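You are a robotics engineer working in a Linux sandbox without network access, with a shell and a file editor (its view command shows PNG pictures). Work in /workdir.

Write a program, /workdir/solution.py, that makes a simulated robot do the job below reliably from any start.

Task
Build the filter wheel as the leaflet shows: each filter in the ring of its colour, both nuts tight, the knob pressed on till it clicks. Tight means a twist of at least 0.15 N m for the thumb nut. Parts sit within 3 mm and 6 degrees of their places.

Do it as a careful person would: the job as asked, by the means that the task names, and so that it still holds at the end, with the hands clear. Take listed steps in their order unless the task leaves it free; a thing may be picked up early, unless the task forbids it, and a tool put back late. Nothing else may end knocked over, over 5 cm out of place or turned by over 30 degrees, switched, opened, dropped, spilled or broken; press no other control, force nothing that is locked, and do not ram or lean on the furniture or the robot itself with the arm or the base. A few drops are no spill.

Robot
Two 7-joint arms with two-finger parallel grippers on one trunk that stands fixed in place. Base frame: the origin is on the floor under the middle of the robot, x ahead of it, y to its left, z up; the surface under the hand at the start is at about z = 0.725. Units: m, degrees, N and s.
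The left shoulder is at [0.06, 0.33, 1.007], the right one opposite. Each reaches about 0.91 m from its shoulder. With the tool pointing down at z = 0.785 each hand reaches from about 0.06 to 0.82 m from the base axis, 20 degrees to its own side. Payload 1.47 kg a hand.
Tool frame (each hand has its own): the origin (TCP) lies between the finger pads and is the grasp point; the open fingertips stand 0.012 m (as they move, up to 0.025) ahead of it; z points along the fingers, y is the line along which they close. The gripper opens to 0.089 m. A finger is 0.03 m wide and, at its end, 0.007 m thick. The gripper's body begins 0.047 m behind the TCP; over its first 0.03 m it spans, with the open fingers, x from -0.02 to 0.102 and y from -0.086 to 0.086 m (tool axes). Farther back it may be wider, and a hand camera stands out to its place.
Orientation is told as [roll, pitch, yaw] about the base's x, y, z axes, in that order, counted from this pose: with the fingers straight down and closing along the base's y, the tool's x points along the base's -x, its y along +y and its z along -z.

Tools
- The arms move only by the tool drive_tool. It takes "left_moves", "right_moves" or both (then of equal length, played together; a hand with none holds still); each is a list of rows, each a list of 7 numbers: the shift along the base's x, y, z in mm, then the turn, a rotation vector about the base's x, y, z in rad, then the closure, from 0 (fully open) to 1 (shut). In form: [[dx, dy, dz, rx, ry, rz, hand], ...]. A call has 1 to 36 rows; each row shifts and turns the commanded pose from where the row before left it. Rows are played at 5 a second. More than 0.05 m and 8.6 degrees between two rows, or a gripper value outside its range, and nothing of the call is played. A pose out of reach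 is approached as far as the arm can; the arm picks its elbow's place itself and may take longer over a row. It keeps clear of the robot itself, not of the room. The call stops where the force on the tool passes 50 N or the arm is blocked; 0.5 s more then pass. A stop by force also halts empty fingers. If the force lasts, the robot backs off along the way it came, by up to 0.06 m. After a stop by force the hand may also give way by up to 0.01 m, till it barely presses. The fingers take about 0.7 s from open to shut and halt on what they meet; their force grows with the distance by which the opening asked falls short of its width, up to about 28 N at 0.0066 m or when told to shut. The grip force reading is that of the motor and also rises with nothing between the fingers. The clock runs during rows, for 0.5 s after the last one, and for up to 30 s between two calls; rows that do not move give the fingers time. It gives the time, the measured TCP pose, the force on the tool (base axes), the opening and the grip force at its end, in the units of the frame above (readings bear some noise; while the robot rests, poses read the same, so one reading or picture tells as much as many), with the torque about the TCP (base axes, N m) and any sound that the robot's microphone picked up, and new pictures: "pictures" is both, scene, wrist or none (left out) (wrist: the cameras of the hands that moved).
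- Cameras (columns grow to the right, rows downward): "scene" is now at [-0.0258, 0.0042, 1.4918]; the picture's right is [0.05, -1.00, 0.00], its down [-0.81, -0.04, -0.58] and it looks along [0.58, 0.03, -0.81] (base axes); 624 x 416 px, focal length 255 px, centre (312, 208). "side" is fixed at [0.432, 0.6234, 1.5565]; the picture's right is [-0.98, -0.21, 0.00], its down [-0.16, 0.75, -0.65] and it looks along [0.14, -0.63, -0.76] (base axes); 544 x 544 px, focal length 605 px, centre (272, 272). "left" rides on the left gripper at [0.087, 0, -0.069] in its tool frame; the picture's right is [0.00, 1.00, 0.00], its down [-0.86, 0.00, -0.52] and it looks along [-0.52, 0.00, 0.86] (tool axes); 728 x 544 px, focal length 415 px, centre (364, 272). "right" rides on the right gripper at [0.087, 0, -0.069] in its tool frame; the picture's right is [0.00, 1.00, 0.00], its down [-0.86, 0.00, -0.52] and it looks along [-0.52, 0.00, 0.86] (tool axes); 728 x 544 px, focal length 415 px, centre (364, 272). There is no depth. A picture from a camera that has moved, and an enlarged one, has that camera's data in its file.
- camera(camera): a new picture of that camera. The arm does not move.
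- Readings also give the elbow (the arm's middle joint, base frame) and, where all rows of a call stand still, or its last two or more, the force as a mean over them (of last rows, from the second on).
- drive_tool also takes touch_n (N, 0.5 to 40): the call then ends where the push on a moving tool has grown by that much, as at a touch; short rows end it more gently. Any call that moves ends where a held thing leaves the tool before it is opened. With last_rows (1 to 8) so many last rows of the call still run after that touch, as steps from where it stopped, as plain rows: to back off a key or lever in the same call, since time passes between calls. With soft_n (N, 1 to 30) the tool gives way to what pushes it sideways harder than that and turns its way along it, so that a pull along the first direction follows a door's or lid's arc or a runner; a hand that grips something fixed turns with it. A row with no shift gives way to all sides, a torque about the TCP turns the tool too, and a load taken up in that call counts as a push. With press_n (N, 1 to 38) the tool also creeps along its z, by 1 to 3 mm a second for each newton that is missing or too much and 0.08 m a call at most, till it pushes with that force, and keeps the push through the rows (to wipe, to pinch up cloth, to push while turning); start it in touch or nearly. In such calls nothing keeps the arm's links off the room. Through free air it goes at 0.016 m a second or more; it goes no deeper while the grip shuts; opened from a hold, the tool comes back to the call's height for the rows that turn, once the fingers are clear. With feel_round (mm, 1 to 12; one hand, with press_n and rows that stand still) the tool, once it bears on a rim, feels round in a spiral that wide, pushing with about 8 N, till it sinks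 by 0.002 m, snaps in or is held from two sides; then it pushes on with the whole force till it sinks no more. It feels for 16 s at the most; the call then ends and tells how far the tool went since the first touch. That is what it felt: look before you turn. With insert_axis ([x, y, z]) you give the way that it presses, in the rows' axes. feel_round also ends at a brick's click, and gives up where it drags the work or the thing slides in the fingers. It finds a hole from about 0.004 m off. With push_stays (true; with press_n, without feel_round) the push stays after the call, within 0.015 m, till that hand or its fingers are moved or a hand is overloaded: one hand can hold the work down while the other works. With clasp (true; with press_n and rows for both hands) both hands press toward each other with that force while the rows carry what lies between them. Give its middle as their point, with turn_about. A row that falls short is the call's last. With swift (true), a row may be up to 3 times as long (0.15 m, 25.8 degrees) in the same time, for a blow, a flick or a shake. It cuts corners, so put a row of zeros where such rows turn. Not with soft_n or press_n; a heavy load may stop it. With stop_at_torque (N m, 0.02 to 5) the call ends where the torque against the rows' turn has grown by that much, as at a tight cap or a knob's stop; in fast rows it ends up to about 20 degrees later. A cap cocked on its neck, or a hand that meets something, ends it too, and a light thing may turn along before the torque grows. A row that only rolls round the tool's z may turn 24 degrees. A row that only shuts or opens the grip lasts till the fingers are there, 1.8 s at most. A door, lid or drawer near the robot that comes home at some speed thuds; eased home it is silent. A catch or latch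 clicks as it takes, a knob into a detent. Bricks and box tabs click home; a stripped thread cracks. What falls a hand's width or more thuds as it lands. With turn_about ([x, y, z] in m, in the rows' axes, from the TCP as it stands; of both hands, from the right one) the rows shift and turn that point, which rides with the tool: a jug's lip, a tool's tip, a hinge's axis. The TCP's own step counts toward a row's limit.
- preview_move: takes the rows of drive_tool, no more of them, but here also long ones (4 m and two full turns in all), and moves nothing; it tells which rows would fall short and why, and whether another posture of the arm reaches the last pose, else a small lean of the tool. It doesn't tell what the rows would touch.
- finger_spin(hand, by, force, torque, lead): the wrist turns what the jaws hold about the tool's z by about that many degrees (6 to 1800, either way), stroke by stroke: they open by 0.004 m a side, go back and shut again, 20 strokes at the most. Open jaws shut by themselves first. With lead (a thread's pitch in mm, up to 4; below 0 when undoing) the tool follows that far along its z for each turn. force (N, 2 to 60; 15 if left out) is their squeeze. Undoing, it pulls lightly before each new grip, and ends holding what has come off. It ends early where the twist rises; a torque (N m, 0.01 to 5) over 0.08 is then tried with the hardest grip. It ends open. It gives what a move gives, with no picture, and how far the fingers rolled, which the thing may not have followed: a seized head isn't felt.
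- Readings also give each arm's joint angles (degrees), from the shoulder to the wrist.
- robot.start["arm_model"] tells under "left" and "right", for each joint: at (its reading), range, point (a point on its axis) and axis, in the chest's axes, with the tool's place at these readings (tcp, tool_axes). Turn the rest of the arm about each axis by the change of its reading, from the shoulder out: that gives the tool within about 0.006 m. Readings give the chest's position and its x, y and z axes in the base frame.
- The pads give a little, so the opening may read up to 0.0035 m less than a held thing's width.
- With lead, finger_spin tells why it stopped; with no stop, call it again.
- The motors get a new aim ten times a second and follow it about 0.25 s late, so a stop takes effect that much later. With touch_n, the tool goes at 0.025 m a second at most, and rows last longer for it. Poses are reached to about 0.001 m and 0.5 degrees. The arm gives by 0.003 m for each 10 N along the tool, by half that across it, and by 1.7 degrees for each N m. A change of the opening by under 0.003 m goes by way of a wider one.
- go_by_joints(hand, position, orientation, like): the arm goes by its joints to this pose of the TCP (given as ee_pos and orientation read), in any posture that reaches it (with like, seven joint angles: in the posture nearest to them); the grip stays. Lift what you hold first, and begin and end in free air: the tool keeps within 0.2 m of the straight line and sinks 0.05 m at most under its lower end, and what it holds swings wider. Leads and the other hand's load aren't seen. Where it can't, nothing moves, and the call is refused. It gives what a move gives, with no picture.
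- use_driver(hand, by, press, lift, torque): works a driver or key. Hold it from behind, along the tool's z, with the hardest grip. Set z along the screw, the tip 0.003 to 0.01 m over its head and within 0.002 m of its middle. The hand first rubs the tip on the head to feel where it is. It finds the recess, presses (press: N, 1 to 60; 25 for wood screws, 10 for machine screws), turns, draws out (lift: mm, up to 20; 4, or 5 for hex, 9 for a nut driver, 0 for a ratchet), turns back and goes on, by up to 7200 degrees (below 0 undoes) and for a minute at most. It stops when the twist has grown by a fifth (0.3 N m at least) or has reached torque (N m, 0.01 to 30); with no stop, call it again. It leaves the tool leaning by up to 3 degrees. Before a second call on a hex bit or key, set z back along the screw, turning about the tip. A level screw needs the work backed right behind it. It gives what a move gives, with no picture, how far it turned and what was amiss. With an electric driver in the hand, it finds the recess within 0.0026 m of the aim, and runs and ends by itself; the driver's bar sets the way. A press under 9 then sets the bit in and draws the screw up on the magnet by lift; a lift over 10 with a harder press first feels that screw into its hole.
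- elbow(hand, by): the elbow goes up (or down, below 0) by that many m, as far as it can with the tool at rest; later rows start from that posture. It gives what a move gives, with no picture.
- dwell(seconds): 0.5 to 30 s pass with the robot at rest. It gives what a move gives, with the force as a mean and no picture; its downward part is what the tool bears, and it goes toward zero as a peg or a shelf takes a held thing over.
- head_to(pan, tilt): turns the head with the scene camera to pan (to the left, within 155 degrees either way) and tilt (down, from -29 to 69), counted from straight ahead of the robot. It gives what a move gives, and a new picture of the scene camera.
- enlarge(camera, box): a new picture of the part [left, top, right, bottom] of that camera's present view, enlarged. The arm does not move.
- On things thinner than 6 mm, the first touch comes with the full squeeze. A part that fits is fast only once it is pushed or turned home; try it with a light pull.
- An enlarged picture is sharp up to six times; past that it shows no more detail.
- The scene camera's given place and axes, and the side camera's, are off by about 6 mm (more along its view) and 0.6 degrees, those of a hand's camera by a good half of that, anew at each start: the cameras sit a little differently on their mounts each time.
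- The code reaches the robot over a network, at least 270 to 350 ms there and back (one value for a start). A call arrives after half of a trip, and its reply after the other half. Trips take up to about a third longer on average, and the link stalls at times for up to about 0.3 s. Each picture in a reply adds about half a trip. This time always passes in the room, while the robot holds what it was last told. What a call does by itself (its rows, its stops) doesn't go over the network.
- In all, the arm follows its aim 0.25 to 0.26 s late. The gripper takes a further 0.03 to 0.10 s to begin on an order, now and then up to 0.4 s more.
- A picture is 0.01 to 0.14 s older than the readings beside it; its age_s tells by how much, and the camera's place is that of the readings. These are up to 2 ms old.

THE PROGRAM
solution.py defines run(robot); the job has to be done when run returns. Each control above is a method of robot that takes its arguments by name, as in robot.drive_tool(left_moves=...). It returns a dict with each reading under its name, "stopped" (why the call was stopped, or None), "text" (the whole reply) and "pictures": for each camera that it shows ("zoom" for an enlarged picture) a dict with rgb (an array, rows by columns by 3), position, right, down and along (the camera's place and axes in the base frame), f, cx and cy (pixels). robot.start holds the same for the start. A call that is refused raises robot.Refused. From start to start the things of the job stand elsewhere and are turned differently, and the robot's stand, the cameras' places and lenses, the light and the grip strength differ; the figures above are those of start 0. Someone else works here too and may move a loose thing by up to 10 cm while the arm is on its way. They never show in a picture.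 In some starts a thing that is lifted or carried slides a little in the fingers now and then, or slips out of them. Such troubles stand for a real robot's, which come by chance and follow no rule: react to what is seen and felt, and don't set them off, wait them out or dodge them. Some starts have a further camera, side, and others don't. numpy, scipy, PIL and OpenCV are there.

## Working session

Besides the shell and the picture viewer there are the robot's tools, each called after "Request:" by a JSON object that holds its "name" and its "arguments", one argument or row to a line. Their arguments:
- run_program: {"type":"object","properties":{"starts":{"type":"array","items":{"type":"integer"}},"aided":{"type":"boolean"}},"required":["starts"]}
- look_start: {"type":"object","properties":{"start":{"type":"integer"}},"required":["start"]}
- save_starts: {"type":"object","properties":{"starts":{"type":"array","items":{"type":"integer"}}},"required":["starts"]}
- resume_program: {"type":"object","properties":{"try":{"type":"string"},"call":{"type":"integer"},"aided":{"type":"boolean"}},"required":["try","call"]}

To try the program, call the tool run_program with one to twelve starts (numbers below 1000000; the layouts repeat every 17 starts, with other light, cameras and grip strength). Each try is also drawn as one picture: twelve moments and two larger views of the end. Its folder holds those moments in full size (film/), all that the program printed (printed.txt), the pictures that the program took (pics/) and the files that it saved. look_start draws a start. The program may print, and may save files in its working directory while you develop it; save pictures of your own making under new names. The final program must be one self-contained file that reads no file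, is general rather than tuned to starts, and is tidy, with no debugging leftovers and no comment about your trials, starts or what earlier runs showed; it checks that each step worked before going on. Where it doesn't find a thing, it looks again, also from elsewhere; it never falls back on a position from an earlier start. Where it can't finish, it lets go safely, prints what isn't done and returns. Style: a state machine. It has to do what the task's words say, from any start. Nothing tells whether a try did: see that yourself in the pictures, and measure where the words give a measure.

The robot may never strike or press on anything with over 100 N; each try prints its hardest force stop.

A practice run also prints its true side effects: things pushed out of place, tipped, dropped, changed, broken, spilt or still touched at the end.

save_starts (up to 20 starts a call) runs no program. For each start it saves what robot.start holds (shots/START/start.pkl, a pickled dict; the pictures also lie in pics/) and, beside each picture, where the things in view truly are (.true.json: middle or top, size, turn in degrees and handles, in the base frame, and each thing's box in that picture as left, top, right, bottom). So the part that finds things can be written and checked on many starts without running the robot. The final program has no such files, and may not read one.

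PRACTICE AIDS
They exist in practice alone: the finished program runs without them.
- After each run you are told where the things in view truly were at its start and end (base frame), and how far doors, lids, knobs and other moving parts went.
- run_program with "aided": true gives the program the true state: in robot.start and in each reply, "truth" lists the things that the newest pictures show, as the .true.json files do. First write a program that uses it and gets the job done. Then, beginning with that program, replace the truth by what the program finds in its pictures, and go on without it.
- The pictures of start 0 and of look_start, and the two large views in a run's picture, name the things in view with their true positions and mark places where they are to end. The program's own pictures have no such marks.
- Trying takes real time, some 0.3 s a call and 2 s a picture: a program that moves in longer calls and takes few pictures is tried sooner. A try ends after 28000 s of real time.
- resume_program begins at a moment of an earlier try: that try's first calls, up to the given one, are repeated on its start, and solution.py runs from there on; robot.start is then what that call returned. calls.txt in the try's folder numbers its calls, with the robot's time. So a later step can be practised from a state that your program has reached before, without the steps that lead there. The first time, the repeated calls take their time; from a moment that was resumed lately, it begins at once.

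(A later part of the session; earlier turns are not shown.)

```bash
cd /workdir; cat src/35_plan.py
```

```text
# ----------------------------------------------------------------------------------- planning

@dataclass(frozen=True)
class Step:
    """A part and its seat in the base's frame."""
    name: str
    kind: str
    colour: str
    seat: np.ndarray


@dataclass(frozen=True)
class Handling:
    """The width that is gripped and the heights between which the part has it, the fingertips'
    height over its foot, and the height over its seat at which it first meets its counterpart."""
    width: float
    low: float
    high: float
    tip: float
    mouth: float


HANDLING = {kind: Handling(*np.multiply(sizes, MM)) for kind, sizes in {
    "bush": (25, 0, 12, 4, 66), "disc": (28, 8, 26, 13, 54), "filter": (24, 7, 17, 10, 7),
    "bar": (32, 0, 10, 3, 24), "nut": (25.5, 4.5, 15, 7, 12), "knob": (32, 0, 19, 7, 14)}.items()}

DISC_SEAT = frame(SHAPES["bush"].height * UP)
BAR_TOP = POST_TOP + BAR_SIZE[2]

# The leaflet fits green, teal, blue and purple, then white, red, orange and yellow. Blue and
# orange stand next to the posts, so each goes in while the rings beside it are still empty.
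STEPS = (
    Step("spacer bush", "bush", "yellow", frame()),
    Step("filter disc", "disc", "black", DISC_SEAT),
    *(Step(f"{colour} filter", "filter", colour, DISC_SEAT @ frame(ring_centre(colour) - 7 * MM * UP))
      for colour in ("blue", "green", "teal", "purple", "orange", "white", "red", "yellow")),
    Step("bridge bar", "bar", "blue", frame(POST_TOP * UP, 90)),
    Step("left thumb nut", "nut", "yellow", frame([0, POST_Y, BAR_TOP])),
    Step("right thumb nut", "nut", "yellow", frame([0, -POST_Y, BAR_TOP])),
    Step("knob", "knob", "black", frame(BAR_TOP * UP)),
)

YAWS = np.arange(0, 360, 5)
SPINS = np.array([frame(yaw=yaw) for yaw in YAWS])
FITTING_TILTS = (0, 3, 6, -3, -6)
PICK_GAP, SEAT_GAP = 14 * MM, 5 * MM
FORBIDDEN = 1000
STAGING_COST = 3
CARRY_HEIGHT = 42 * MM


@dataclass
class Block:
    """An upright obstacle: a rectangle with rounded corners and a flat top."""
    pose: np.ndarray
    radius: float
    top: float
    half: tuple = (0, 0)

    def distance(self, points):
        local = carry(inverse(self.pose), points)
        beyond = abs(local[..., :2]) - self.half
        aside = np.linalg.norm(np.maximum(beyond, 0), axis=-1) + np.minimum(beyond.max(-1), 0) - self.radius
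        above = local[..., 2] - self.top
        return np.where(above > 0, np.hypot(np.maximum(aside, 0), above), aside)

    def corners(self, margin=0.0):
        out = circle((0, 0, 0), 1, 16)[:, :3]
        ring = np.sign(out) * [*self.half, 0] + (self.radius + margin) * out
        return carry(self.pose, np.vstack([ring, ring + self.top * UP]))


def blocks_of(kind, pose):
    if kind == "base":
        posts = [(0, 5.5 * MM, SHAFT_TOP)] + [(y, radius, top) for y in (POST_Y, -POST_Y)
                                              for radius, top in ((8 * MM, POST_TOP), (3 * MM, STUD_TOP))]
        foot = lifted(pose, -PLATE_SIZE[2])
        return [Block(foot, 0, PLATE_SIZE[2], (PLATE_SIZE[0] / 2, PLATE_SIZE[1] / 2)),
                Block(foot, 0, 8 * MM, (12 * MM, 118 * MM)),
                *(Block(pose @ frame([0, y, 0]), radius, top) for y, radius, top in posts)]
    if kind == "bar":
        return [Block(pose, 0, BAR_SIZE[2], (BAR_SIZE[0] / 2, BAR_SIZE[1] / 2))]
    shape = SHAPES[kind]
    if kind == "disc":
        return [Block(pose, radius * MM, top * MM) for radius, _, top in shape.solids]
    return [Block(pose, shape.radius, shape.height)]


class Surroundings:
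    """All else that stands on the bench, taken to be as tall as the picture allows."""
    LEVEL, LEVELS, CELL = 15 * MM, 12, 3

    def __init__(self, chart, known):
        eye = chart.view.eye
        strange = np.uint8(chart.things())
        for block in known:
            rays = block.corners(7 * MM) - eye
            cast = eye + rays * (chart.origin[2] - eye[2]) / rays[:, 2:]
            cv2.fillConvexPoly(strange, cv2.convexHull(np.int32(chart.cell(cast))[::-1].T.copy()), 0)
        strange = cv2.morphologyEx(strange, cv2.MORPH_OPEN, disk(3))
        self.origin, self.bench = chart.origin, chart.bench
        ground = chart.points[::self.CELL, ::self.CELL]
        taken, self.maps = True, []
        for level in range(self.LEVELS):
            shrink = (chart.origin[2] - eye[2]) / (self.bench + level * self.LEVEL - eye[2])
            taken = taken & (strange[chart.cell(eye + (ground - eye) * shrink)] > 0)
            self.maps.append(ndimage.distance_transform_edt(~taken) - ndimage.distance_transform_edt(taken))
        self.maps = np.array(self.maps) * self.CELL * MM

    def distance(self, points):
        """The picture overstates what leans away from the camera, so higher points get more room."""
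        height = np.maximum(points[..., 2] - self.bench, 0)
        cells = np.moveaxis((points - self.origin)[..., :2], -1, 0) / (self.CELL * MM)
        index = [np.floor(height / self.LEVEL), *cells]
        return ndimage.map_coordinates(self.maps, index, order=1, mode="nearest") + 0.3 * height


def grip_on(kind, tilt, tip=None):
    """The hand's pose in the frame of an upright part that it holds."""
    handling = HANDLING[kind]
    tip = (tip or handling.tip) + 15 * MM * np.sin(np.radians(abs(tilt)))
    return frame(tip * UP, 0, tilt) @ frame(finger_length(handling.width) * UP)


def pose_costs(hand, poses, width, blocks, surroundings):
    """How awkward each of these poses is for a hand with this opening."""
    spare, rolled = spare_reach(hand, poses), abs(twist(hand, poses))
    cost = np.exp(-np.maximum(spare, 0) / (15 * MM)) + np.exp((spare - 0.45) / 0.02) + 0.3 * (rolled / 140) ** 4
    leaning = np.degrees(np.arccos(np.clip(poses[:, 2, 2], -1, 1)))
    cost += FORBIDDEN * ((spare < 6 * MM) | (rolled + leaning > 165) | (rolled > 140) | (leaning > 62))
    open_to = cost < FORBIDDEN
    if not open_to.any():
        return cost
    points = gripper_points(width) @ poses[open_to, :3, :3].transpose(0, 2, 1) + poses[open_to, None, :3, 3]
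    extra = FORBIDDEN * (points[..., 2].min(1) < surroundings.bench + 1.5 * MM)
    room = surroundings.distance(points).min(1)
    extra = extra + 2 * np.exp(-np.maximum(room, 0) / (8 * MM)) + np.maximum(-room, 0) / (4 * MM)
    for block in blocks:
        if block.distance(poses[:, :3, 3]).min() < 0.14:
            room = block.distance(points).min(1)
            extra += np.exp(-np.maximum(room, 0) / (3 * MM)) + FORBIDDEN * (room < 0.5 * MM)
    cost[open_to] += extra
    return cost


@dataclass
class Plan:
    """A grip, in the part's frame, and where the part goes: onto its seat, turned by so much, or
    to a pose on the bench from which it is taken again."""
    cost: float
    hand: str
    grip: np.ndarray
    turn: float = 0.0
    spot: np.ndarray = None


def fitting_plans(kind, pose, seat, blocks, surroundings):
    """Ways to take an upright part straight to its seat."""
    width, across = HANDLING[kind].width, YAWS % 180 == 0
    for hand, tilt in itertools.product(SHOULDERS, (0,) if kind in ("nut", "knob") else FITTING_TILTS):
        grip = grip_on(kind, tilt)
        total = (pose_costs(hand, pose @ SPINS @ grip, width + PICK_GAP, blocks, surroundings)[:, None]
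                 + pose_costs(hand, seat @ SPINS @ grip, width + SEAT_GAP, blocks, surroundings))
        if kind == "bar":
            total += FORBIDDEN * ~(across[:, None] & across)
        if kind == "disc":
            total += FORBIDDEN * (YAWS[:, None] != YAWS)
        first, second = np.unravel_index(np.argmin(total), total.shape)
        yield Plan(total[first, second] + 0.06 * abs(tilt), hand, SPINS[first] @ grip, YAWS[second] - YAWS[first])


def relay_grips(kind, lean):
    """Grips on a part that leans so far, each with its cost and a pose in which the part can be
    let go over the bench: about upright, or on its side if it cannot be turned that far."""
    handling, hull = HANDLING[kind], hull_of(kind)
    middle = (handling.low + handling.high) / 2 * UP
    band = np.linspace(handling.low, handling.high, 21)[:, None] * UP
    rests = [(0, 0.0)] + [(side * pitch, cost) for side in (-1, 1) if lean > UPRIGHT and kind not in LARGE
                          for pitch, cost in ((8, 0.3), (16, 0.8), (90, 5.0), (98, 5.6))]
    rests = [(frame(pitch=pitch) @ frame(-middle), cost) for pitch, cost in rests]
    rests = [(lifted(rest, -carry(rest, hull)[:, 2].min()), cost) for rest, cost in rests]
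    for pitch in range(-180, 180, 5):
        if abs(abs(pitch) - lean) > 40:
            continue
        for across, depth in itertools.product(np.arange(-12, 13, 3) * MM, np.arange(-2, 7, 2) * MM):
            tip = frame(middle, 0, pitch) @ frame([across, 0, -depth])
            on_pad = carry(inverse(tip), band)
            inside = np.minimum(on_pad[:, 2], 15 * MM - abs(on_pad[:, 0])).max()
            if inside < 2.5 * MM:
                continue
            grip = tip @ frame(finger_length(handling.width) * UP)
            for rest, cost in rests:
                drop = max(2.5 * MM - carry(rest @ grip, gripper_points(handling.width))[:, 2].min(), 0)
                if drop < 7 * MM and lean_of(rest @ grip) < 62:
                    cost += 6 * np.exp(-inside / (2 * MM)) + (drop / (4 * MM)) ** 2 + 20 * abs(across)
                    yield cost + 0.02 * abs(abs(pitch) - lean) + 0.01 * lean_of(rest @ grip), grip, lifted(rest, drop)


def relay_plan(kind, pose, spot, blocks, surroundings):
    """The easiest way to take a part as it lies and to set it down on a spot."""
    width, best = HANDLING[kind].width, Plan(FORBIDDEN, None, None)
    body = blocks_of(kind, pose)[:1] if kind == "disc" else []
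    for cost, grip, rest in sorted(relay_grips(kind, lean_of(pose)), key=lambda option: option[0]):
        for hand in SHOULDERS if STAGING_COST + cost < best.cost else ():
            poses = pose @ SPINS @ grip
            picking = pose_costs(hand, poses, width + PICK_GAP, blocks + body, surroundings)
            picking += 4 * abs(poses[:, 2, 1]) + FORBIDDEN * (kind == "bar") * (YAWS % 180 != 0)
            if STAGING_COST + cost + picking.min() < best.cost:
                placing = pose_costs(hand, spot @ SPINS @ rest @ grip, width + PICK_GAP, blocks, surroundings)
                total = STAGING_COST + cost + picking.min() + placing.min()
                if total < best.cost:
                    spin = SPINS[picking.argmin()]
                    best = Plan(total, hand, spin @ grip, spot=spot @ SPINS[placing.argmin()] @ rest @ inverse(spin))
    return best


def free_spot(kind, near, blocks, surroundings):
    """A place on the bench with room all round, where both hands reach."""
    grid = np.mgrid[0.36:0.62:0.01, -0.3:0.3:0.01].reshape(2, -1).T
    points = np.c_[grid, np.full(len(grid), surroundings.bench + 2 * MM)]
    room = np.min([thing.distance(points) for thing in (surroundings, *blocks)], axis=0) - radius_of(kind)
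    spots = np.array([frame([*xy, surroundings.bench]) for xy in grid])
    spare = np.min([spare_reach(hand, lifted(spots, 0.1)) for hand in SHOULDERS], axis=0)
    score = (np.minimum(room, 45 * MM) + np.minimum(spare - 50 * MM, 0)
             - 0.04 * np.linalg.norm(grid - near[:2, 3], axis=1))
    return spots[np.argmax(score)]


def make_plan(kind, pose, seat, blocks, surroundings):
    """The easiest way to bring a part from its pose to its seat, or nearer to it."""
    upright = lean_of(pose) < UPRIGHT
    plans = list(fitting_plans(kind, levelled(pose), seat, blocks, surroundings)) if upright else []
    if all(plan.cost > STAGING_COST for plan in plans):
        spot = free_spot(kind, seat if upright else pose, blocks, surroundings)
        if gap(spot, pose) > 30 * MM or not upright:
            plans.append(relay_plan(kind, pose, spot, blocks, surroundings))
    plan = min(plans, key=lambda option: option.cost)
    if plan.cost >= FORBIDDEN:
        raise Trouble(f"no hand can get at the {kind}")
    return plan


def carrying_height(pose, load, blocks, surroundings):
    """The height at which a hand with its load, given as points in its frame, clears everything."""
    points = carry(pose, load)
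    for rise in surroundings.bench + np.arange(CARRY_HEIGHT, 0.125, 6 * MM) - points[:, 2].min():
        if all(thing.distance(points + rise * UP).min() > 11 * MM for thing in (surroundings, *blocks)):
            break
    return pose[2, 3] + rise


def viewpoints(hand, place, blocks, surroundings):
    """Three poses from which a hand's camera sees a place from different sides."""
    centre = frame([*place[:2], surroundings.bench + 10 * MM])
    rigs = [np.array([centre @ frame(yaw=bearing(hand, centre), pitch=-tilt) @ frame(yaw=180 + rolled)
                      @ frame([-30 * MM, 0, height]) for rolled in (-115, 0, 115)])
            for height in (0.145, 0.22) for tilt in (0, 12, 24, 36)]
    costs = [pose_costs(hand, rig, WIDEST, blocks, surroundings).sum() + 0.3 * k for k, rig in enumerate(rigs)]
    return min(costs), hand, rigs[np.argmin(costs)]
```

```bash
cd /workdir; cat src/40_job.py
```

```text
# ------------------------------------------------------------------------------------ the job

State = enum.Enum("State", "CALIBRATE SURVEY SEARCH PLAN APPROACH GRIP STAGE INSERT TIGHTEN PRESS "
                           "RELEASE VERIFY SQUARE RECOVER LEAVE DONE")

# Wrist roll, tilt, and offset from the base in mm.
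CALIBRATION_VIEWS = ((-125, 0, -60, 50), (-90, 0, 20, -50), (-10, 25, -40, -50),
                     (10, 25, 0, 50), (90, 0, 20, 50), (125, 0, -60, -50))
SWEEP = [(x, y) for x in (0.34, 0.52, 0.70) for y in (-0.45, -0.27, -0.09, 0.09, 0.27, 0.45)]
NUT_TORQUE, NUT_PITCH = 0.25, 1.0
DISC_YAW_ALLOWED = {"filter": 8.0, "bar": 1.2}
MOST_TROUBLES, MOST_PLANS = 8, 20


def note(*a): print(*[np.round(x, 2).tolist() if isinstance(x, (float, np.floating, np.ndarray)) else x for x in a])  # DEV


class Job:
    def __init__(self, robot):
        self.robot = robot
        self.arms = {hand: Arm(robot, hand) for hand in SHOULDERS}
        self.base = self.head_error = self.chart = self.surroundings = None
        self.loose = []
        self.done = 0
        self.disc_yaw = 0.0
        self.arm = None
        self.begin_step()

    def begin_step(self):
        self.part = self.route = None
        self.hold = None  # the part's pose in the hand, while it is held
        self.floor = None  # the hand's height when the part is home
        self.lost = None  # where the part was last known to be, while it has to be searched for
        self.surveyed = self.fitted = False
        self.troubles = self.plans = self.squarings = 0

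    def run(self):
        state = State.CALIBRATE
        while state is not State.DONE:
            try:
                state = getattr(self, state.name.lower())()
            except (Trouble, self.robot.Refused) as trouble:
                print(f"{state.name.lower()}: {trouble}")
                self.troubles += 1
                if state is State.LEAVE:
                    break
                state = State.RECOVER if self.troubles <= MOST_TROUBLES else State.LEAVE
        left = ", ".join(step.name for step in STEPS[self.done:])
        print(f"Not done: {left}." if left else "The filter wheel is built.")

    # What is known of the bench

    @property
    def step(self):
        return STEPS[self.done]

    @property
    def bench(self):
        return self.base[2, 3] - PLATE_SIZE[2]

    def seat_of(self, step, base):
        rides = step.kind == "filter"
        return base @ frame(yaw=self.disc_yaw * rides) @ step.seat

    def built(self):
        return blocks_of("base", self.base) + [
            block for step in STEPS[:self.done] for block in blocks_of(step.kind, self.seat_of(step, self.base))]

    def obstacles(self):
        return self.built() + [block for other in self.loose if other is not self.part
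                               for block in blocks_of(other.kind, other.pose)]

    def is_wanted(self, sighting):
        return (sighting.kind, sighting.colour) == (self.step.kind, self.step.colour)

    def forget_part(self):
        self.loose = [other for other in self.loose if other is not self.part]
        self.part = None

    def as_seen(self, pose):
        """A pose as the camera of the working hand has it."""
        return self.arm.base @ inverse(self.base) @ pose

    def take_arm(self, hand):
        for other in self.arms.values():
            if other.hand != hand:
                other.park()
        self.arm = self.arms.get(hand)

    # Looking

    def calibrate(self):
        self.take_arm(None)
        found = find_base(Chart(head_view(self.robot), BENCH_Z))
        if not found:
            raise Trouble("the base is not in sight")
        rough = found[0].pose
        for hand, arm in self.arms.items():
            self.take_arm(hand)
            arm.set_fingers(WIDEST, wait=False)
            views = []
            for rolled, tilt, *offset in CALIBRATION_VIEWS:
                place = rough[:3, 3] + np.array([*offset, 134]) * MM
                arm.visit(arm.within_reach(frame(place, bearing(hand, rough) + 180 + rolled, tilt), 15 * MM))
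                views.append(arm.look())
            arm.mount, arm.base, share = calibrate(views, rough)
            note(hand, arm.mount[:3] / MM, np.degrees(arm.mount[3:]), arm.base[:3, 3] / MM, yaw_of(arm.base), share)  # DEV
            if share < 0.45:
                raise Trouble(f"the {hand} camera does not make out the base")
        left, right = (arm.base for arm in self.arms.values())
        self.base = frame((left + right)[:3, 3] / 2, yaw_of(left + right))
        self.head_error = rough @ inverse(self.base)
        return State.SURVEY

    def survey(self):
        self.take_arm(None)
        view = head_view(self.robot)
        view.pose = inverse(self.head_error) @ view.pose
        self.chart = chart = Chart(view, self.bench)
        wanted = [(step.kind, step.colour) for step in STEPS[self.done:]]
        found = (find_disc(chart) if ("disc", "black") in wanted else []) + find_bar(chart)
        large = [block for sighting in found for block in blocks_of(sighting.kind, sighting.pose)]
        self.loose, self.part = [], None
        for sighting in found + find_round_parts(chart, self.built() + large):
            if (sighting.kind, sighting.colour) in wanted:
                wanted.remove((sighting.kind, sighting.colour))
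                self.loose.append(sighting)
        note("survey: missing", wanted, "least", min(s.match for s in self.loose) if self.loose else 0)  # DEV
        self.surroundings = Surroundings(chart, self.obstacles())
        self.surveyed = True
        return State.PLAN

    def inspect(self, place):
        """The wanted part, if it lies anyhow near this place."""
        blocks = self.obstacles()
        cost, hand, poses = min((viewpoints(hand, place, blocks, self.surroundings) for hand in self.arms),
                                key=lambda option: option[0])
        if cost >= FORBIDDEN:
            return None
        self.take_arm(hand)
        arm, charts = self.arm, []
        arm.set_fingers(WIDEST, wait=False)
        for pose in poses:
            arm.visit(pose)
            view = arm.look()
            view.pose = self.base @ inverse(arm.base) @ view.pose
            charts.append(Chart(view, self.bench, (place[0] - 0.22, place[0] + 0.22, place[1] - 0.22, place[1] + 0.22)))
        self.dump(charts, place, blocks)  # DEV
        return find_stray(charts, self.step.kind, self.step.colour, place, blocks)

    def dump(self, *a): pass  # DEV

    def search(self):
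        """Looks where the part was lost, where the head sees its colour, and then all over the bench."""
        step, seat = self.step, self.seat_of(self.step, self.base)
        last = (seat if self.lost is None else self.lost)[:2, 3]
        self.loose = [other for other in self.loose if not self.is_wanted(other)]
        spots = self.chart.spots(self.chart.patches(step.colour), *((30, 75) if step.kind == "disc" else (5, 21)))
        spots = [spot[:2] for spot in spots if all(gap(frame(spot), other.pose) > 20 * MM for other in self.loose)]
        places = [last] if self.lost is not None else []
        for group in (spots, SWEEP):
            places += sorted(group, key=lambda place: np.linalg.norm(place - last))
        visited = []
        for place in places:
            if any(np.linalg.norm(np.subtract(place, other)) < 60 * MM for other in visited):
                continue
            visited.append(place)
            found = self.inspect(place)
            if found and np.linalg.norm(found.pose[:2, 3] - place) > 70 * MM:
                found = self.inspect(found.pose[:2, 3])
            if found:
                return self.take_up(found, seat)
        raise Trouble(f"the {step.name} is nowhere to be seen")

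    def take_up(self, found, seat):
        note("  found", found.pose[:3, 3] / MM, "lean", lean_of(found.pose), found.match)  # DEV
        self.lost = self.part = None
        home = lean_of(found.pose) < UPRIGHT and np.linalg.norm((found.pose - seat)[:3, 3]) < 2.5 * MM
        if home and (self.fitted or found.kind not in ("nut", "knob")):
            return self.finish_step(found.pose)
        self.loose.append(found)
        self.surroundings = Surroundings(self.chart, self.obstacles())
        return State.PLAN

    # Fetching

    def plan(self):
        if self.done == len(STEPS):
            return State.LEAVE
        step, options = self.step, []
        if abs(self.disc_yaw) > DISC_YAW_ALLOWED.get(step.kind, 180) and self.squarings < 3:
            return State.SQUARE
        if self.lost is not None or not any(map(self.is_wanted, self.loose)):
            return State.SEARCH if self.surveyed else State.SURVEY
        self.plans += 1
        if self.plans > MOST_PLANS:
            return State.LEAVE
        for self.part in filter(self.is_wanted, self.loose):
            options.append((make_plan(step.kind, self.part.pose, self.seat_of(step, self.base),
                                      self.obstacles(), self.surroundings), self.part))
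        self.route, self.part = min(options, key=lambda option: option[0].cost)
        self.fitted = False
        note("==", step.name, self.route.hand, self.route.cost, "tilt", lean_of(self.part.pose @ self.route.grip), self.route.spot is not None and ("staged at", np.round(self.route.spot[:3, 3], 3).tolist(), "lean", round(lean_of(self.route.spot)), "hand", round(lean_of(self.route.spot @ self.route.grip))) or "", max(a.reply["time"] for a in self.arms.values()))  # DEV
        return State.APPROACH

    def approach(self):
        self.take_arm(self.route.hand)
        arm, part, handling = self.arm, self.part, HANDLING[self.step.kind]
        arm.set_fingers(handling.width + PICK_GAP, wait=False)
        arm.visit(lifted(part.pose @ self.route.grip, 42 * MM - handling.tip))
        if not part.close_up:
            seen = recognise(arm.look(), arm.base[2, 3] - PLATE_SIZE[2], part)
            if seen is None or seen.kind != part.kind:
                self.lost = part.pose
                raise Trouble(f"the {self.step.name} is not where it was")
            note(" seen", (seen.pose - part.pose)[:2, 3] / MM, seen.match)  # DEV
            part.pose = at_height(seen.pose, self.bench)
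        return State.GRIP

    def grip(self):
        arm, part, handling = self.arm, self.part, HANDLING[self.step.kind]
        target = part.pose @ self.route.grip
        self.lost = part.pose
        if not arm.descend(target):
            raise Trouble(f"the fingers met something at the {self.step.name}")
        arm.set_fingers(0)
        if abs(arm.width - handling.width) > (3 if self.route.spot is None else 5) * MM:
            raise Trouble(f"the fingers did not get the {self.step.name}")
        if lean_of(part.pose) >= UPRIGHT:
            self.hold = inverse(arm.pose) @ part.pose
            self.hold[1, 3] = inverse(self.route.grip)[1, 3]
            note(" grip", arm.width / MM, (self.hold - inverse(self.route.grip))[:3, 3] / MM)  # DEV
        else:
            view = self.look_at_held(part.pose)
            pose, match = pinpoint(view, part.kind, lifted(part.pose, (arm.base - self.base)[2, 3]),
                                   turns=(-2, -1, 0, 1, 2) if part.kind in LARGE else (0,))
            note(" grip", arm.width / MM, (inverse(arm.seen_pose(view)) @ pose - inverse(self.route.grip))[:3, 3] / MM, match)  # DEV
            if match < 0.25:
                raise Trouble(f"the {self.step.name} does not show between the fingers")
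            self.hold = inverse(arm.seen_pose(view)) @ pose
        self.lost = None
        offset = (part.pose - self.seat_of(self.step, self.base))[:3, 3]
        if part.kind == "nut" and np.linalg.norm(offset[:2]) < 2.5 * MM and offset[2] < handling.mouth - 3 * MM:
            self.floor = arm.pose[2, 3] - offset[2]
            return State.TIGHTEN
        return State.INSERT if self.route.spot is None else State.STAGE

    def look_at_held(self, pose):
        if self.step.kind in LARGE:
            return self.arm.look()
        return self.arm.look(pose[:3, 3] + 5 * MM * UP, 36 * MM)

    def holding(self):
        return self.hold is not None and self.arm.closure == 1 and self.arm.width > 8 * MM

    def carry_to(self, target):
        load = np.vstack([gripper_points(HANDLING[self.step.kind].width), carry(self.hold, hull_of(self.step.kind))])
        blocks = self.obstacles()
        self.arm.travel(target, lambda pose: carrying_height(pose, load, blocks, self.surroundings))
        if not self.holding():
            raise Trouble(f"the {self.step.name} slipped out of the fingers")

    def stage(self):
        """Sets the part down on the bench, to be taken again with a better grip."""
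        arm, part = self.arm, self.part
        target = self.route.spot @ inverse(self.hold)
        self.carry_to(lifted(target, 14 * MM))
        standing = lean_of(part.pose) < UPRIGHT and not part.close_up
        short = arm.lower(target[2, 3] - 1.5 * MM * standing)
        note(" staged", short / MM, (arm.pose - target)[:3, 3] / MM, arm.read("joint angles"))  # DEV
        part.pose = at_height(levelled(arm.pose @ self.hold), self.bench)
        self.let_go(PICK_GAP)
        if not standing:
            self.lost = part.pose
        return State.PLAN

    def let_go(self, opening):
        self.arm.set_fingers(HANDLING[self.step.kind].width + opening)
        self.hold = None
        self.arm.rise(32 * MM)

    # Fitting

    def find_seat(self, view):
        """The seat as this hand sees it. A filter's seat goes with the disc, which can turn."""
        seat = self.step.seat @ frame(yaw=self.route.turn)
        if self.step.kind != "filter":
            return self.arm.base @ seat
        return self.track_disc(view) @ inverse(DISC_SEAT) @ seat

    def track_disc(self, view):
        expected = self.arm.base @ frame(yaw=self.disc_yaw) @ DISC_SEAT
        pose, match = locate(view, "disc", expected, 0.5 * MM, np.arange(-12, 12.1, 0.5))
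        pose, share = settle(view, "disc", pose, (0.8 * MM, 0.4 * MM), slack=(0.5 * MM, 0.5 * MM, 0.1))
        self.disc_yaw = wrap(yaw_of(pose) - yaw_of(self.arm.base))
        note("  disc", (pose - expected)[:2, 3] / MM, self.disc_yaw, match, share)  # DEV
        return pose

    def insert(self):
        arm, step, handling = self.arm, self.step, HANDLING[self.step.kind]
        seat = self.seat_of(step, arm.base) @ frame(yaw=self.route.turn)
        hover = lifted(seat, handling.mouth + 7 * MM)
        self.carry_to(hover @ inverse(self.hold))
        arm.heard = ""
        for attempt in range(4):
            view = self.look_at_held(arm.pose @ self.hold)
            expected = arm.seen_pose(view) @ self.hold
            held, match = pinpoint(view, step.kind, expected, turns=np.arange(-4, 4.1) if step.kind in LARGE else (0,))
            note(" insert", attempt, "slid", (inverse(expected) @ held)[:3, 3] / MM, match)  # DEV
            if match < 0.25:
                raise Trouble(f"the {step.name} has shifted in the fingers")
            seat = self.find_seat(view)
            self.floor = arm.pose[2, 3] - (held - seat)[2, 3]
            aligned = at_height(seat, held[2, 3]) @ inverse(held) @ arm.pose
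            short = arm.lower(self.floor - 1 * MM, aligned) - 1 * MM
            note("   off", (held - seat)[:3, 3] / MM, "short", short / MM, arm.force)  # DEV
            if step.kind in ("nut", "knob") and short < handling.mouth - 3 * MM:
                return State.TIGHTEN if step.kind == "nut" else State.PRESS
            if short < 2.5 * MM:
                return State.RELEASE
            arm.rise(max(handling.mouth + 3 * MM - short, 3 * MM))
        raise Trouble(f"the {step.name} does not go into its seat")

    def tighten(self):
        arm = self.arm
        self.hold, self.lost = None, self.seat_of(self.step, self.base)
        for _ in range(6):
            stopped = arm.take_in(self.robot.finger_spin(hand=arm.hand, by=1800, lead=NUT_PITCH, torque=NUT_TORQUE))
            note(" spin", (arm.pose[2, 3] - self.floor) / MM, arm.reply.get("fingers rolled"), stopped[:40])  # DEV
            if "rose to the torque" in stopped:
                return State.RELEASE
            if stopped or arm.pose[2, 3] < self.floor - 4 * MM:
                break
        raise Trouble(f"the {self.step.name} does not get tight")

    def press(self):
        arm = self.arm
        for push in (12, 20, 30):
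            note(" press", push, (arm.pose[2, 3] - self.floor) / MM, arm.force, arm.heard)  # DEV
            if "snap" not in arm.heard:
                arm.lower(self.floor - 6 * MM, push=push)
        if "snap" not in arm.heard:
            raise Trouble("the knob does not click")
        return State.RELEASE

    def release(self):
        self.fitted, self.lost = True, self.seat_of(self.step, self.base)
        self.let_go(SEAT_GAP)
        return State.VERIFY

    def verify(self):
        step, view = self.step, self.arm.look()
        seat = self.find_seat(view)
        pose, match = pinpoint(view, step.kind, seat, turns=np.arange(-8, 8.1) if step.kind == "disc" else (0,))
        note(" verify", (pose - seat)[:2, 3] / MM, wrap(yaw_of(pose) - yaw_of(seat)), match)  # DEV
        if match < 0.35 or gap(pose, seat) > 1.6 * MM:
            raise Trouble(f"the {step.name} does not seem to sit in its place")
        return self.finish_step(pose)

    def finish_step(self, pose):
        if self.step.kind == "disc":
            self.disc_yaw = wrap(yaw_of(pose) - yaw_of(self.base))
        self.forget_part()
        self.done += 1
        self.begin_step()
        return State.PLAN

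    def square(self):
        """Turns the disc by its hub till the white ring faces the mark."""
        self.squarings += 1
        self.part, width = None, HANDLING["disc"].width
        poses = self.base @ DISC_SEAT @ SPINS @ grip_on("disc", 0, 16 * MM)
        swing = float(np.clip(self.disc_yaw, -90, 90))
        costs = {hand: sum(pose_costs(hand, frame(self.base[:3, 3], turn) @ frame(-self.base[:3, 3]) @ poses,
                                      width + 8 * MM, self.obstacles(), self.surroundings) for turn in (0, -swing))
                 for hand in self.arms}
        self.take_arm(min(costs, key=lambda hand: costs[hand].min()))
        arm = self.arm
        target = self.as_seen(poses[costs[arm.hand].argmin()])
        arm.set_fingers(width + 8 * MM, wait=False)
        arm.visit(lifted(target, 20 * MM))
        if not arm.descend(target):
            raise Trouble("the fingers met something at the disc's hub")
        arm.set_fingers(0)
        for _ in range(4):
            arm.move(turned(arm.pose, -swing))
            self.disc_yaw -= swing
            self.track_disc(arm.look())
            swing = self.disc_yaw
            if not 0.5 < abs(swing) < 15:
                break
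        arm.set_fingers(width + 8 * MM)
        arm.rise(25 * MM)
        self.track_disc(arm.look())
        return State.PLAN

    # Getting out of trouble

    def recover(self):
        arm = self.arm
        if arm: note("RECOVER at", arm.pose[:3, 3], arm.width / MM, arm.force, arm.reply["time"])  # DEV
        if self.holding():
            kind, blocks = self.step.kind, self.obstacles()
            rest = frame()
            if self.route.spot is not None:
                rest = inverse(frame([*self.route.spot[:2, 3], self.bench])) @ self.route.spot
            poses = free_spot(kind, arm.pose, blocks, self.surroundings) @ SPINS @ rest
            costs = pose_costs(arm.hand, poses @ self.route.grip, HANDLING[kind].width + PICK_GAP, blocks, self.surroundings)
            self.route.spot = poses[costs.argmin()]
            self.part.close_up = True
            return State.STAGE
        if self.hold is not None:
            self.hold, self.lost = None, arm.pose
        if arm:
            arm.set_fingers(arm.width + SEAT_GAP)
        return State.SURVEY if self.base is not None else State.CALIBRATE

    def leave(self):
        if self.holding():
            self.arm.lower(self.bench)
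            self.let_go(SEAT_GAP)
        self.take_arm(None)
        return State.DONE


def run(robot):
    Job(robot).run()
```

```bash
cd /workdir; wc runs/020_start*/printed.txt; grep -v "inspect\|lump" runs/020_start7/printed.txt | cut -c1-200 | head -150
```

```text
  854  8629 64684 runs/020_start5/printed.txt
  298  2475 17176 runs/020_start7/printed.txt
 1152 11104 81860 total
  unfold left [12.2, -57.7, -31.9, 138.3, -26.7, 94.5, -86.5]
left [0.29, 4.5, 0.74] [0.15, -0.03, 0.38] [584.97, 69.37, 737.25] -0.07 0.78
  unfold right [21.3, -62.4, -35.1, 137.2, -31.2, 98.9, -80.3]
right [-0.09, 0.22, 4.55] [0.12, -0.16, 0.06] [585.13, 70.73, 736.61] 0.08 0.78
survey: missing [] least 0.5899999737739563
== spacer bush left 0.37 tilt 0.0  77.4
  unfold left [15.6, -59.5, -33.1, 138.3, -28.5, 95.7, 155.9]
 seen [-3.39, 4.2] 0.8199999928474426
 grip 24.5 [0.44, -0.26, 0.57] 0.7200000286102295
 insert 0 slid [0.02, -0.01, -0.0] 0.550000011920929
   off [0.47, -1.82, 72.35] short -0.05 [-1.0, 1.2, 2.1]
 verify [-0.08, 0.36] 0.0 0.5899999737739563
== filter disc right 0.05 tilt 0.0  112.8
  unfold right [-52.9, -45.4, 7.6, 140.1, 5.2, 85.2, -126.3]
 seen [-8.04, 0.7] 0.5799999833106995
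 grip 27.5 [1.19, 0.72, -1.5] 0.6399999856948853
DROP filter disc at [0.48, 0.14, 0.83] tilt 0
insert: dropped on purpose
RECOVER at [0.48, 0.14, 0.83] 35.7 [-0.3, -0.3, 0.7] 138.0
survey: missing [('knob', 'black')] least 0.52
  unfold left [-16.4, -47.8, -16.6, 140.1, -12.3, 86.4, -4.2]
  unfold right [5.1, -54.3, -28.5, 138.9, -23.3, 91.7, 25.9]
  unfold left [-2.2, -51.1, -24.9, 139.0, -18.9, 89.6, 134.9]
  found [477.37, 145.09, 740.01] lean 14.06 0.699999988079071
== filter disc left 3.37 tilt 4.07 ('staged at', [0.39, 0.24, 0.725], 'lean', 0, 'hand', 10) 237.4
grip: the fingers did not get the filter disc
RECOVER at [0.48, 0.15, 0.78] 0.0 [-0.2, -0.1, -0.1] 265.1
survey: missing [] least 0.5799999833106995
  unfold left [-0.7, -52.4, -26.1, 139.3, -20.2, 89.8, -27.3]
  found [443.56, 188.32, 725.49] lean 0.0 0.7300000190734863
== filter disc left 0.04 tilt 0.0  299.1
 grip 28.1 [0.09, -0.21, 0.15] 0.6299999952316284
 insert 0 slid [0.06, 0.09, 0.0] 0.6200000047683716
   off [-0.2, -0.79, 59.85] short 0.25 [-1.8, 0.6, 4.5]
 verify [-0.18, 0.2] 0.28 0.6499999761581421
== blue filter right 0.38 tilt 0.0  334.9
  unfold right [-43.6, -44.8, 1.3, 140.2, 0.6, 84.6, -112.2]
 seen [7.41, 0.49] 0.7200000286102295
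 grip 23.7 [0.28, 0.69, 0.24] 0.6200000047683716
DROP blue filter at [0.63, -0.05, 0.8] tilt 0
insert: dropped on purpose
RECOVER at [0.63, -0.05, 0.8] 31.5 [0.1, -0.7, -0.4] 359.9
survey: missing [] least 0.5899999737739563
  unfold right [-10.4, -48.9, -20.3, 139.7, -15.0, 87.4, 30.3]
  found [637.78, -76.86, 725.97] lean 0.0 0.7699999809265137
== blue filter right 0.38 tilt 0.0  393.6
 grip 23.8 [-0.36, 0.68, -0.16] 0.6200000047683716
 insert 0 slid [0.18, 0.12, -0.0] 0.5299999713897705
  disc [-0.11, 0.15] 0.33 0.27000001072883606 0.74
   off [-0.94, 1.37, 14.21] short 0.11 [-0.8, 0.1, 3.4]
  disc [0.17, 0.6] 0.06 0.7099999785423279 0.83
 verify [-0.07, -0.57] -0.0 0.6399999856948853
== green filter left 0.35 tilt 0.0  429.6
  unfold left [0.4, -52.3, -26.5, 139.1, -20.6, 90.0, 22.0]
 seen [-2.09, -2.93] 0.7599999904632568
 grip 23.7 [0.26, -0.36, 0.43] 0.6600000262260437
DROP green filter at [0.63, 0.07, 0.81] tilt 0
insert: dropped on purpose
RECOVER at [0.63, 0.07, 0.81] 31.6 [-0.3, 0.2, 0.1] 454.7
survey: missing [('filter', 'green'), ('filter', 'white')] least 0.5899999737739563
  unfold left [4.2, -53.3, -28.2, 138.6, -22.4, 91.4, 52.3]
  found [630.14, 71.01, 750.63] lean 0.0 0.6800000071525574
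== teal filter left 2.03 tilt 6.0  489.3
 seen [8.73, 5.06] 0.6600000262260437
 grip 23.9 [0.25, -0.39, 0.81] 0.5799999833106995
 insert 0 slid [-0.16, 0.0, -0.0] 0.550000011920929
  disc [0.38, 0.52] 0.19 0.12999999523162842 0.57
   off [-0.56, -2.41, 14.27] short -1.33 [0.1, -0.7, 1.3]
  disc [0.14, 0.51] 0.99 0.6399999856948853 0.62
 verify [-0.65, 0.14] 0.0 0.6399999856948853
== purple filter left 0.75 tilt 0.0  532.1
 seen [5.37, -2.0] 0.699999988079071
 grip 24.0 [1.38, -0.3, 0.48] 0.5899999737739563
 insert 0 slid [0.01, 0.01, -0.0] 0.6000000238418579
  disc [-0.01, 0.24] 1.1 0.15000000596046448 0.56
   off [0.64, -0.75, 12.81] short -0.39 [-0.4, 0.5, 0.3]
  disc [-0.24, 0.25] 1.15 0.7099999785423279 0.71
 verify [-0.02, 0.49] 0.0 0.6200000047683716
== orange filter left 0.38 tilt 0.0  554.2
 seen [2.07, -5.77] 0.7400000095367432
 grip 23.8 [0.93, -0.37, 0.23] 0.6800000071525574
DROP orange filter at [0.57, 0.08, 0.9] tilt 0
insert: dropped on purpose
RECOVER at [0.57, 0.09, 0.9] 31.6 [-1.0, 0.5, 0.0] 569.9
survey: missing [('filter', 'orange'), ('filter', 'white')] least 0.5899999737739563
  unfold left [3.8, -54.1, -28.2, 139.3, -22.4, 91.0, -30.8]
  found [555.03, 99.22, 773.87] lean 145.23 0.6499999761581421
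== orange filter right 9.22 tilt 0.57 ('staged at', [0.438, 0.167, 0.737], 'lean', 90, 'hand', 55) 602.0
  unfold right [-38.7, -44.9, -2.1, 140.4, -1.5, 84.6, -55.3]
 grip 23.5 [-0.21, 0.0, 1.21]
 staged 0.65 [0.47, 0.87, 0.65] [65.8, 58.4, 10.3, 96.6, 74.2, -52.1, -32.9]
  unfold left [19.2, -61.3, -34.5, 137.6, -30.3, 97.9, 150.7]
  found [438.04, 168.45, 736.69] lean 89.76 0.6700000166893005
== orange filter left 5.34 tilt 19.9 ('staged at', [0.44, 0.183, 0.728], 'lean', 16, 'hand', 54) 668.1
 grip 23.4 [-0.41, 0.0, -0.25]
 staged 0.42 [-0.73, 0.15, 0.42] [-2.3, 21.8, -1.0, 140.3, 78.9, 55.6, -157.9]
  found [438.65, 185.12, 725.68] lean 0.0 0.7599999904632568
== orange filter left 0.38 tilt 0.0  717.8
 grip 23.7 [-0.21, -0.39, 0.5] 0.6600000262260437
 insert 0 slid [-0.12, -0.05, -0.0] 0.5600000023841858
  disc [-0.57, 0.62] 1.9 0.23999999463558197 0.66
   off [0.56, -2.22, 14.13] short 0.03 [0.1, 0.3, 3.6]
  disc [-0.12, 0.49] 2.68 0.6700000166893005 0.78
 verify [-0.28, 0.7] 0.0 0.6299999952316284
survey: missing [] least 0.5899999737739563
== white filter right 0.71 tilt 0.0  758.4
 seen [6.51, -6.17] 0.5799999833106995
 grip 23.4 [0.99, 0.66, -0.4] 0.5899999737739563
  MISS [-11.31, -154.56, 2.62] [0.54, 0.07, 0.8] [0.1, -0.2, -119.1] [175.4, -88.2, -85.7, 72.4, 90.3, -94.8, -173.0] 99.95 82.9 [' 9 (row 9: joint 1, 6 at its end (1 is at the shoulder); short by 0.0
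  MISS [-1.9, -2.0, -143.3] [0.53, -0.09, 1.0] [0.3, 0.1, -119.2] [175.4, -79.5, -88.4, 71.1, 99.1, -94.8, -173.8] 137.06 33.29 ['(row 2: joint 1, 6, 7 at its end (1 is at the shoulder); short by 0.01
  unfold right [175.4, -79.5, -88.4, 71.1, 99.1, -94.8, -173.8]
insert: it found no way there; nothing moved
RECOVER at [0.53, -0.09, 0.86] 23.4 [0.1, -0.5, -0.2] 783.0
 staged 0.3 [0.44, 1.02, 0.3] [175.3, -83.7, -98.3, 72.1, 98.8, -83.9, -138.6]
  MISS [-1.1, -1.4, -150.1] [0.53, -0.09, 1.0] [-0.1, 0.3, -154.9] [175.3, -80.7, -88.0, 70.7, 98.0, -94.7, -138.7] 136.72 -2.27 [' 2 (row 2: joint 1, 6 at its end (1 is at the shoulder); short by 0.0
  unfold right [175.3, -80.7, -88.0, 70.7, 98.0, -94.7, -138.7]
  found [532.06, -87.1, 726.08] lean 0.0 0.6800000071525574
== white filter left 0.66 tilt 0.0  810.8
  unfold left [-27.7, -45.0, -9.1, 139.5, -6.5, 85.6, -57.9]
 grip 24.3 [-0.05, -0.32, 0.67] 0.6100000143051147
 insert 0 slid [0.01, 0.02, -0.0] 0.5400000214576721
  disc [-0.02, -0.04] 2.82 0.17000000178813934 0.61
   off [-0.78, -0.76, 13.62] short 0.02 [-0.9, 0.8, 3.4]
  disc [-0.06, -0.08] 3.06 0.6899999976158142 0.73
 verify [-0.38, 0.26] -0.0 0.6399999856948853
== red filter left 1.28 tilt 0.0  848.9
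 seen [3.99, 7.35] 0.7300000190734863
 grip 23.6 [0.14, -0.34, 1.49] 0.6299999952316284
DROP red filter at [0.57, 0.1, 0.88] tilt -30
   [356 drive_tool] {'heard': 'thud'}
insert: dropped on purpose
RECOVER at [0.57, 0.1, 0.88] 31.4 [-0.2, -0.3, 0.0] 866.0
survey: missing [('filter', 'red')] least 0.5899999737739563
  unfold left [-4.6, -51.3, -23.7, 139.8, -18.3, 88.8, 79.3]
  found [555.44, 96.32, 757.19] lean 42.47 0.6600000262260437
== red filter left 5.26 tilt 57.46 ('staged at', [0.45, 0.17, 0.725], 'lean', 0, 'hand', 15) 898.9
 grip 23.5 [-0.37, 0.0, 0.33]
 staged 0.74 [-0.48, -0.59, 0.74] [60.0, 13.7, -35.1, 147.8, -13.9, 10.6, 59.8]
  unfold left [95.0, -27.6, -58.9, 123.8, -24.5, 72.5, -90.7]
  found [449.04, 169.55, 725.6] lean 0.0 0.800000011920929
== red filter right 1.1 tilt 0.0  966.5
  unfold right [-27.5, -45.4, -9.7, 139.9, -7.0, 85.2, -104.2]
 grip 24.0 [-0.41, 0.75, -0.13] 0.6399999856948853
 insert 0 slid [-0.04, 0.16, -0.0] 0.6100000143051147
  disc [-0.43, 0.62] 1.94 0.10999999940395355 0.33
   off [-0.2, 0.6, 13.19] short -0.11 [-0.7, 0.3, 1.4]
  disc [0.09, -0.03] 2.44 0.5199999809265137 0.68
 verify [-0.42, -0.56] 0.0 0.6399999856948853
== yellow filter right 1.5 tilt 0.0  1005.3
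approach: the yellow filter is not where it was
```

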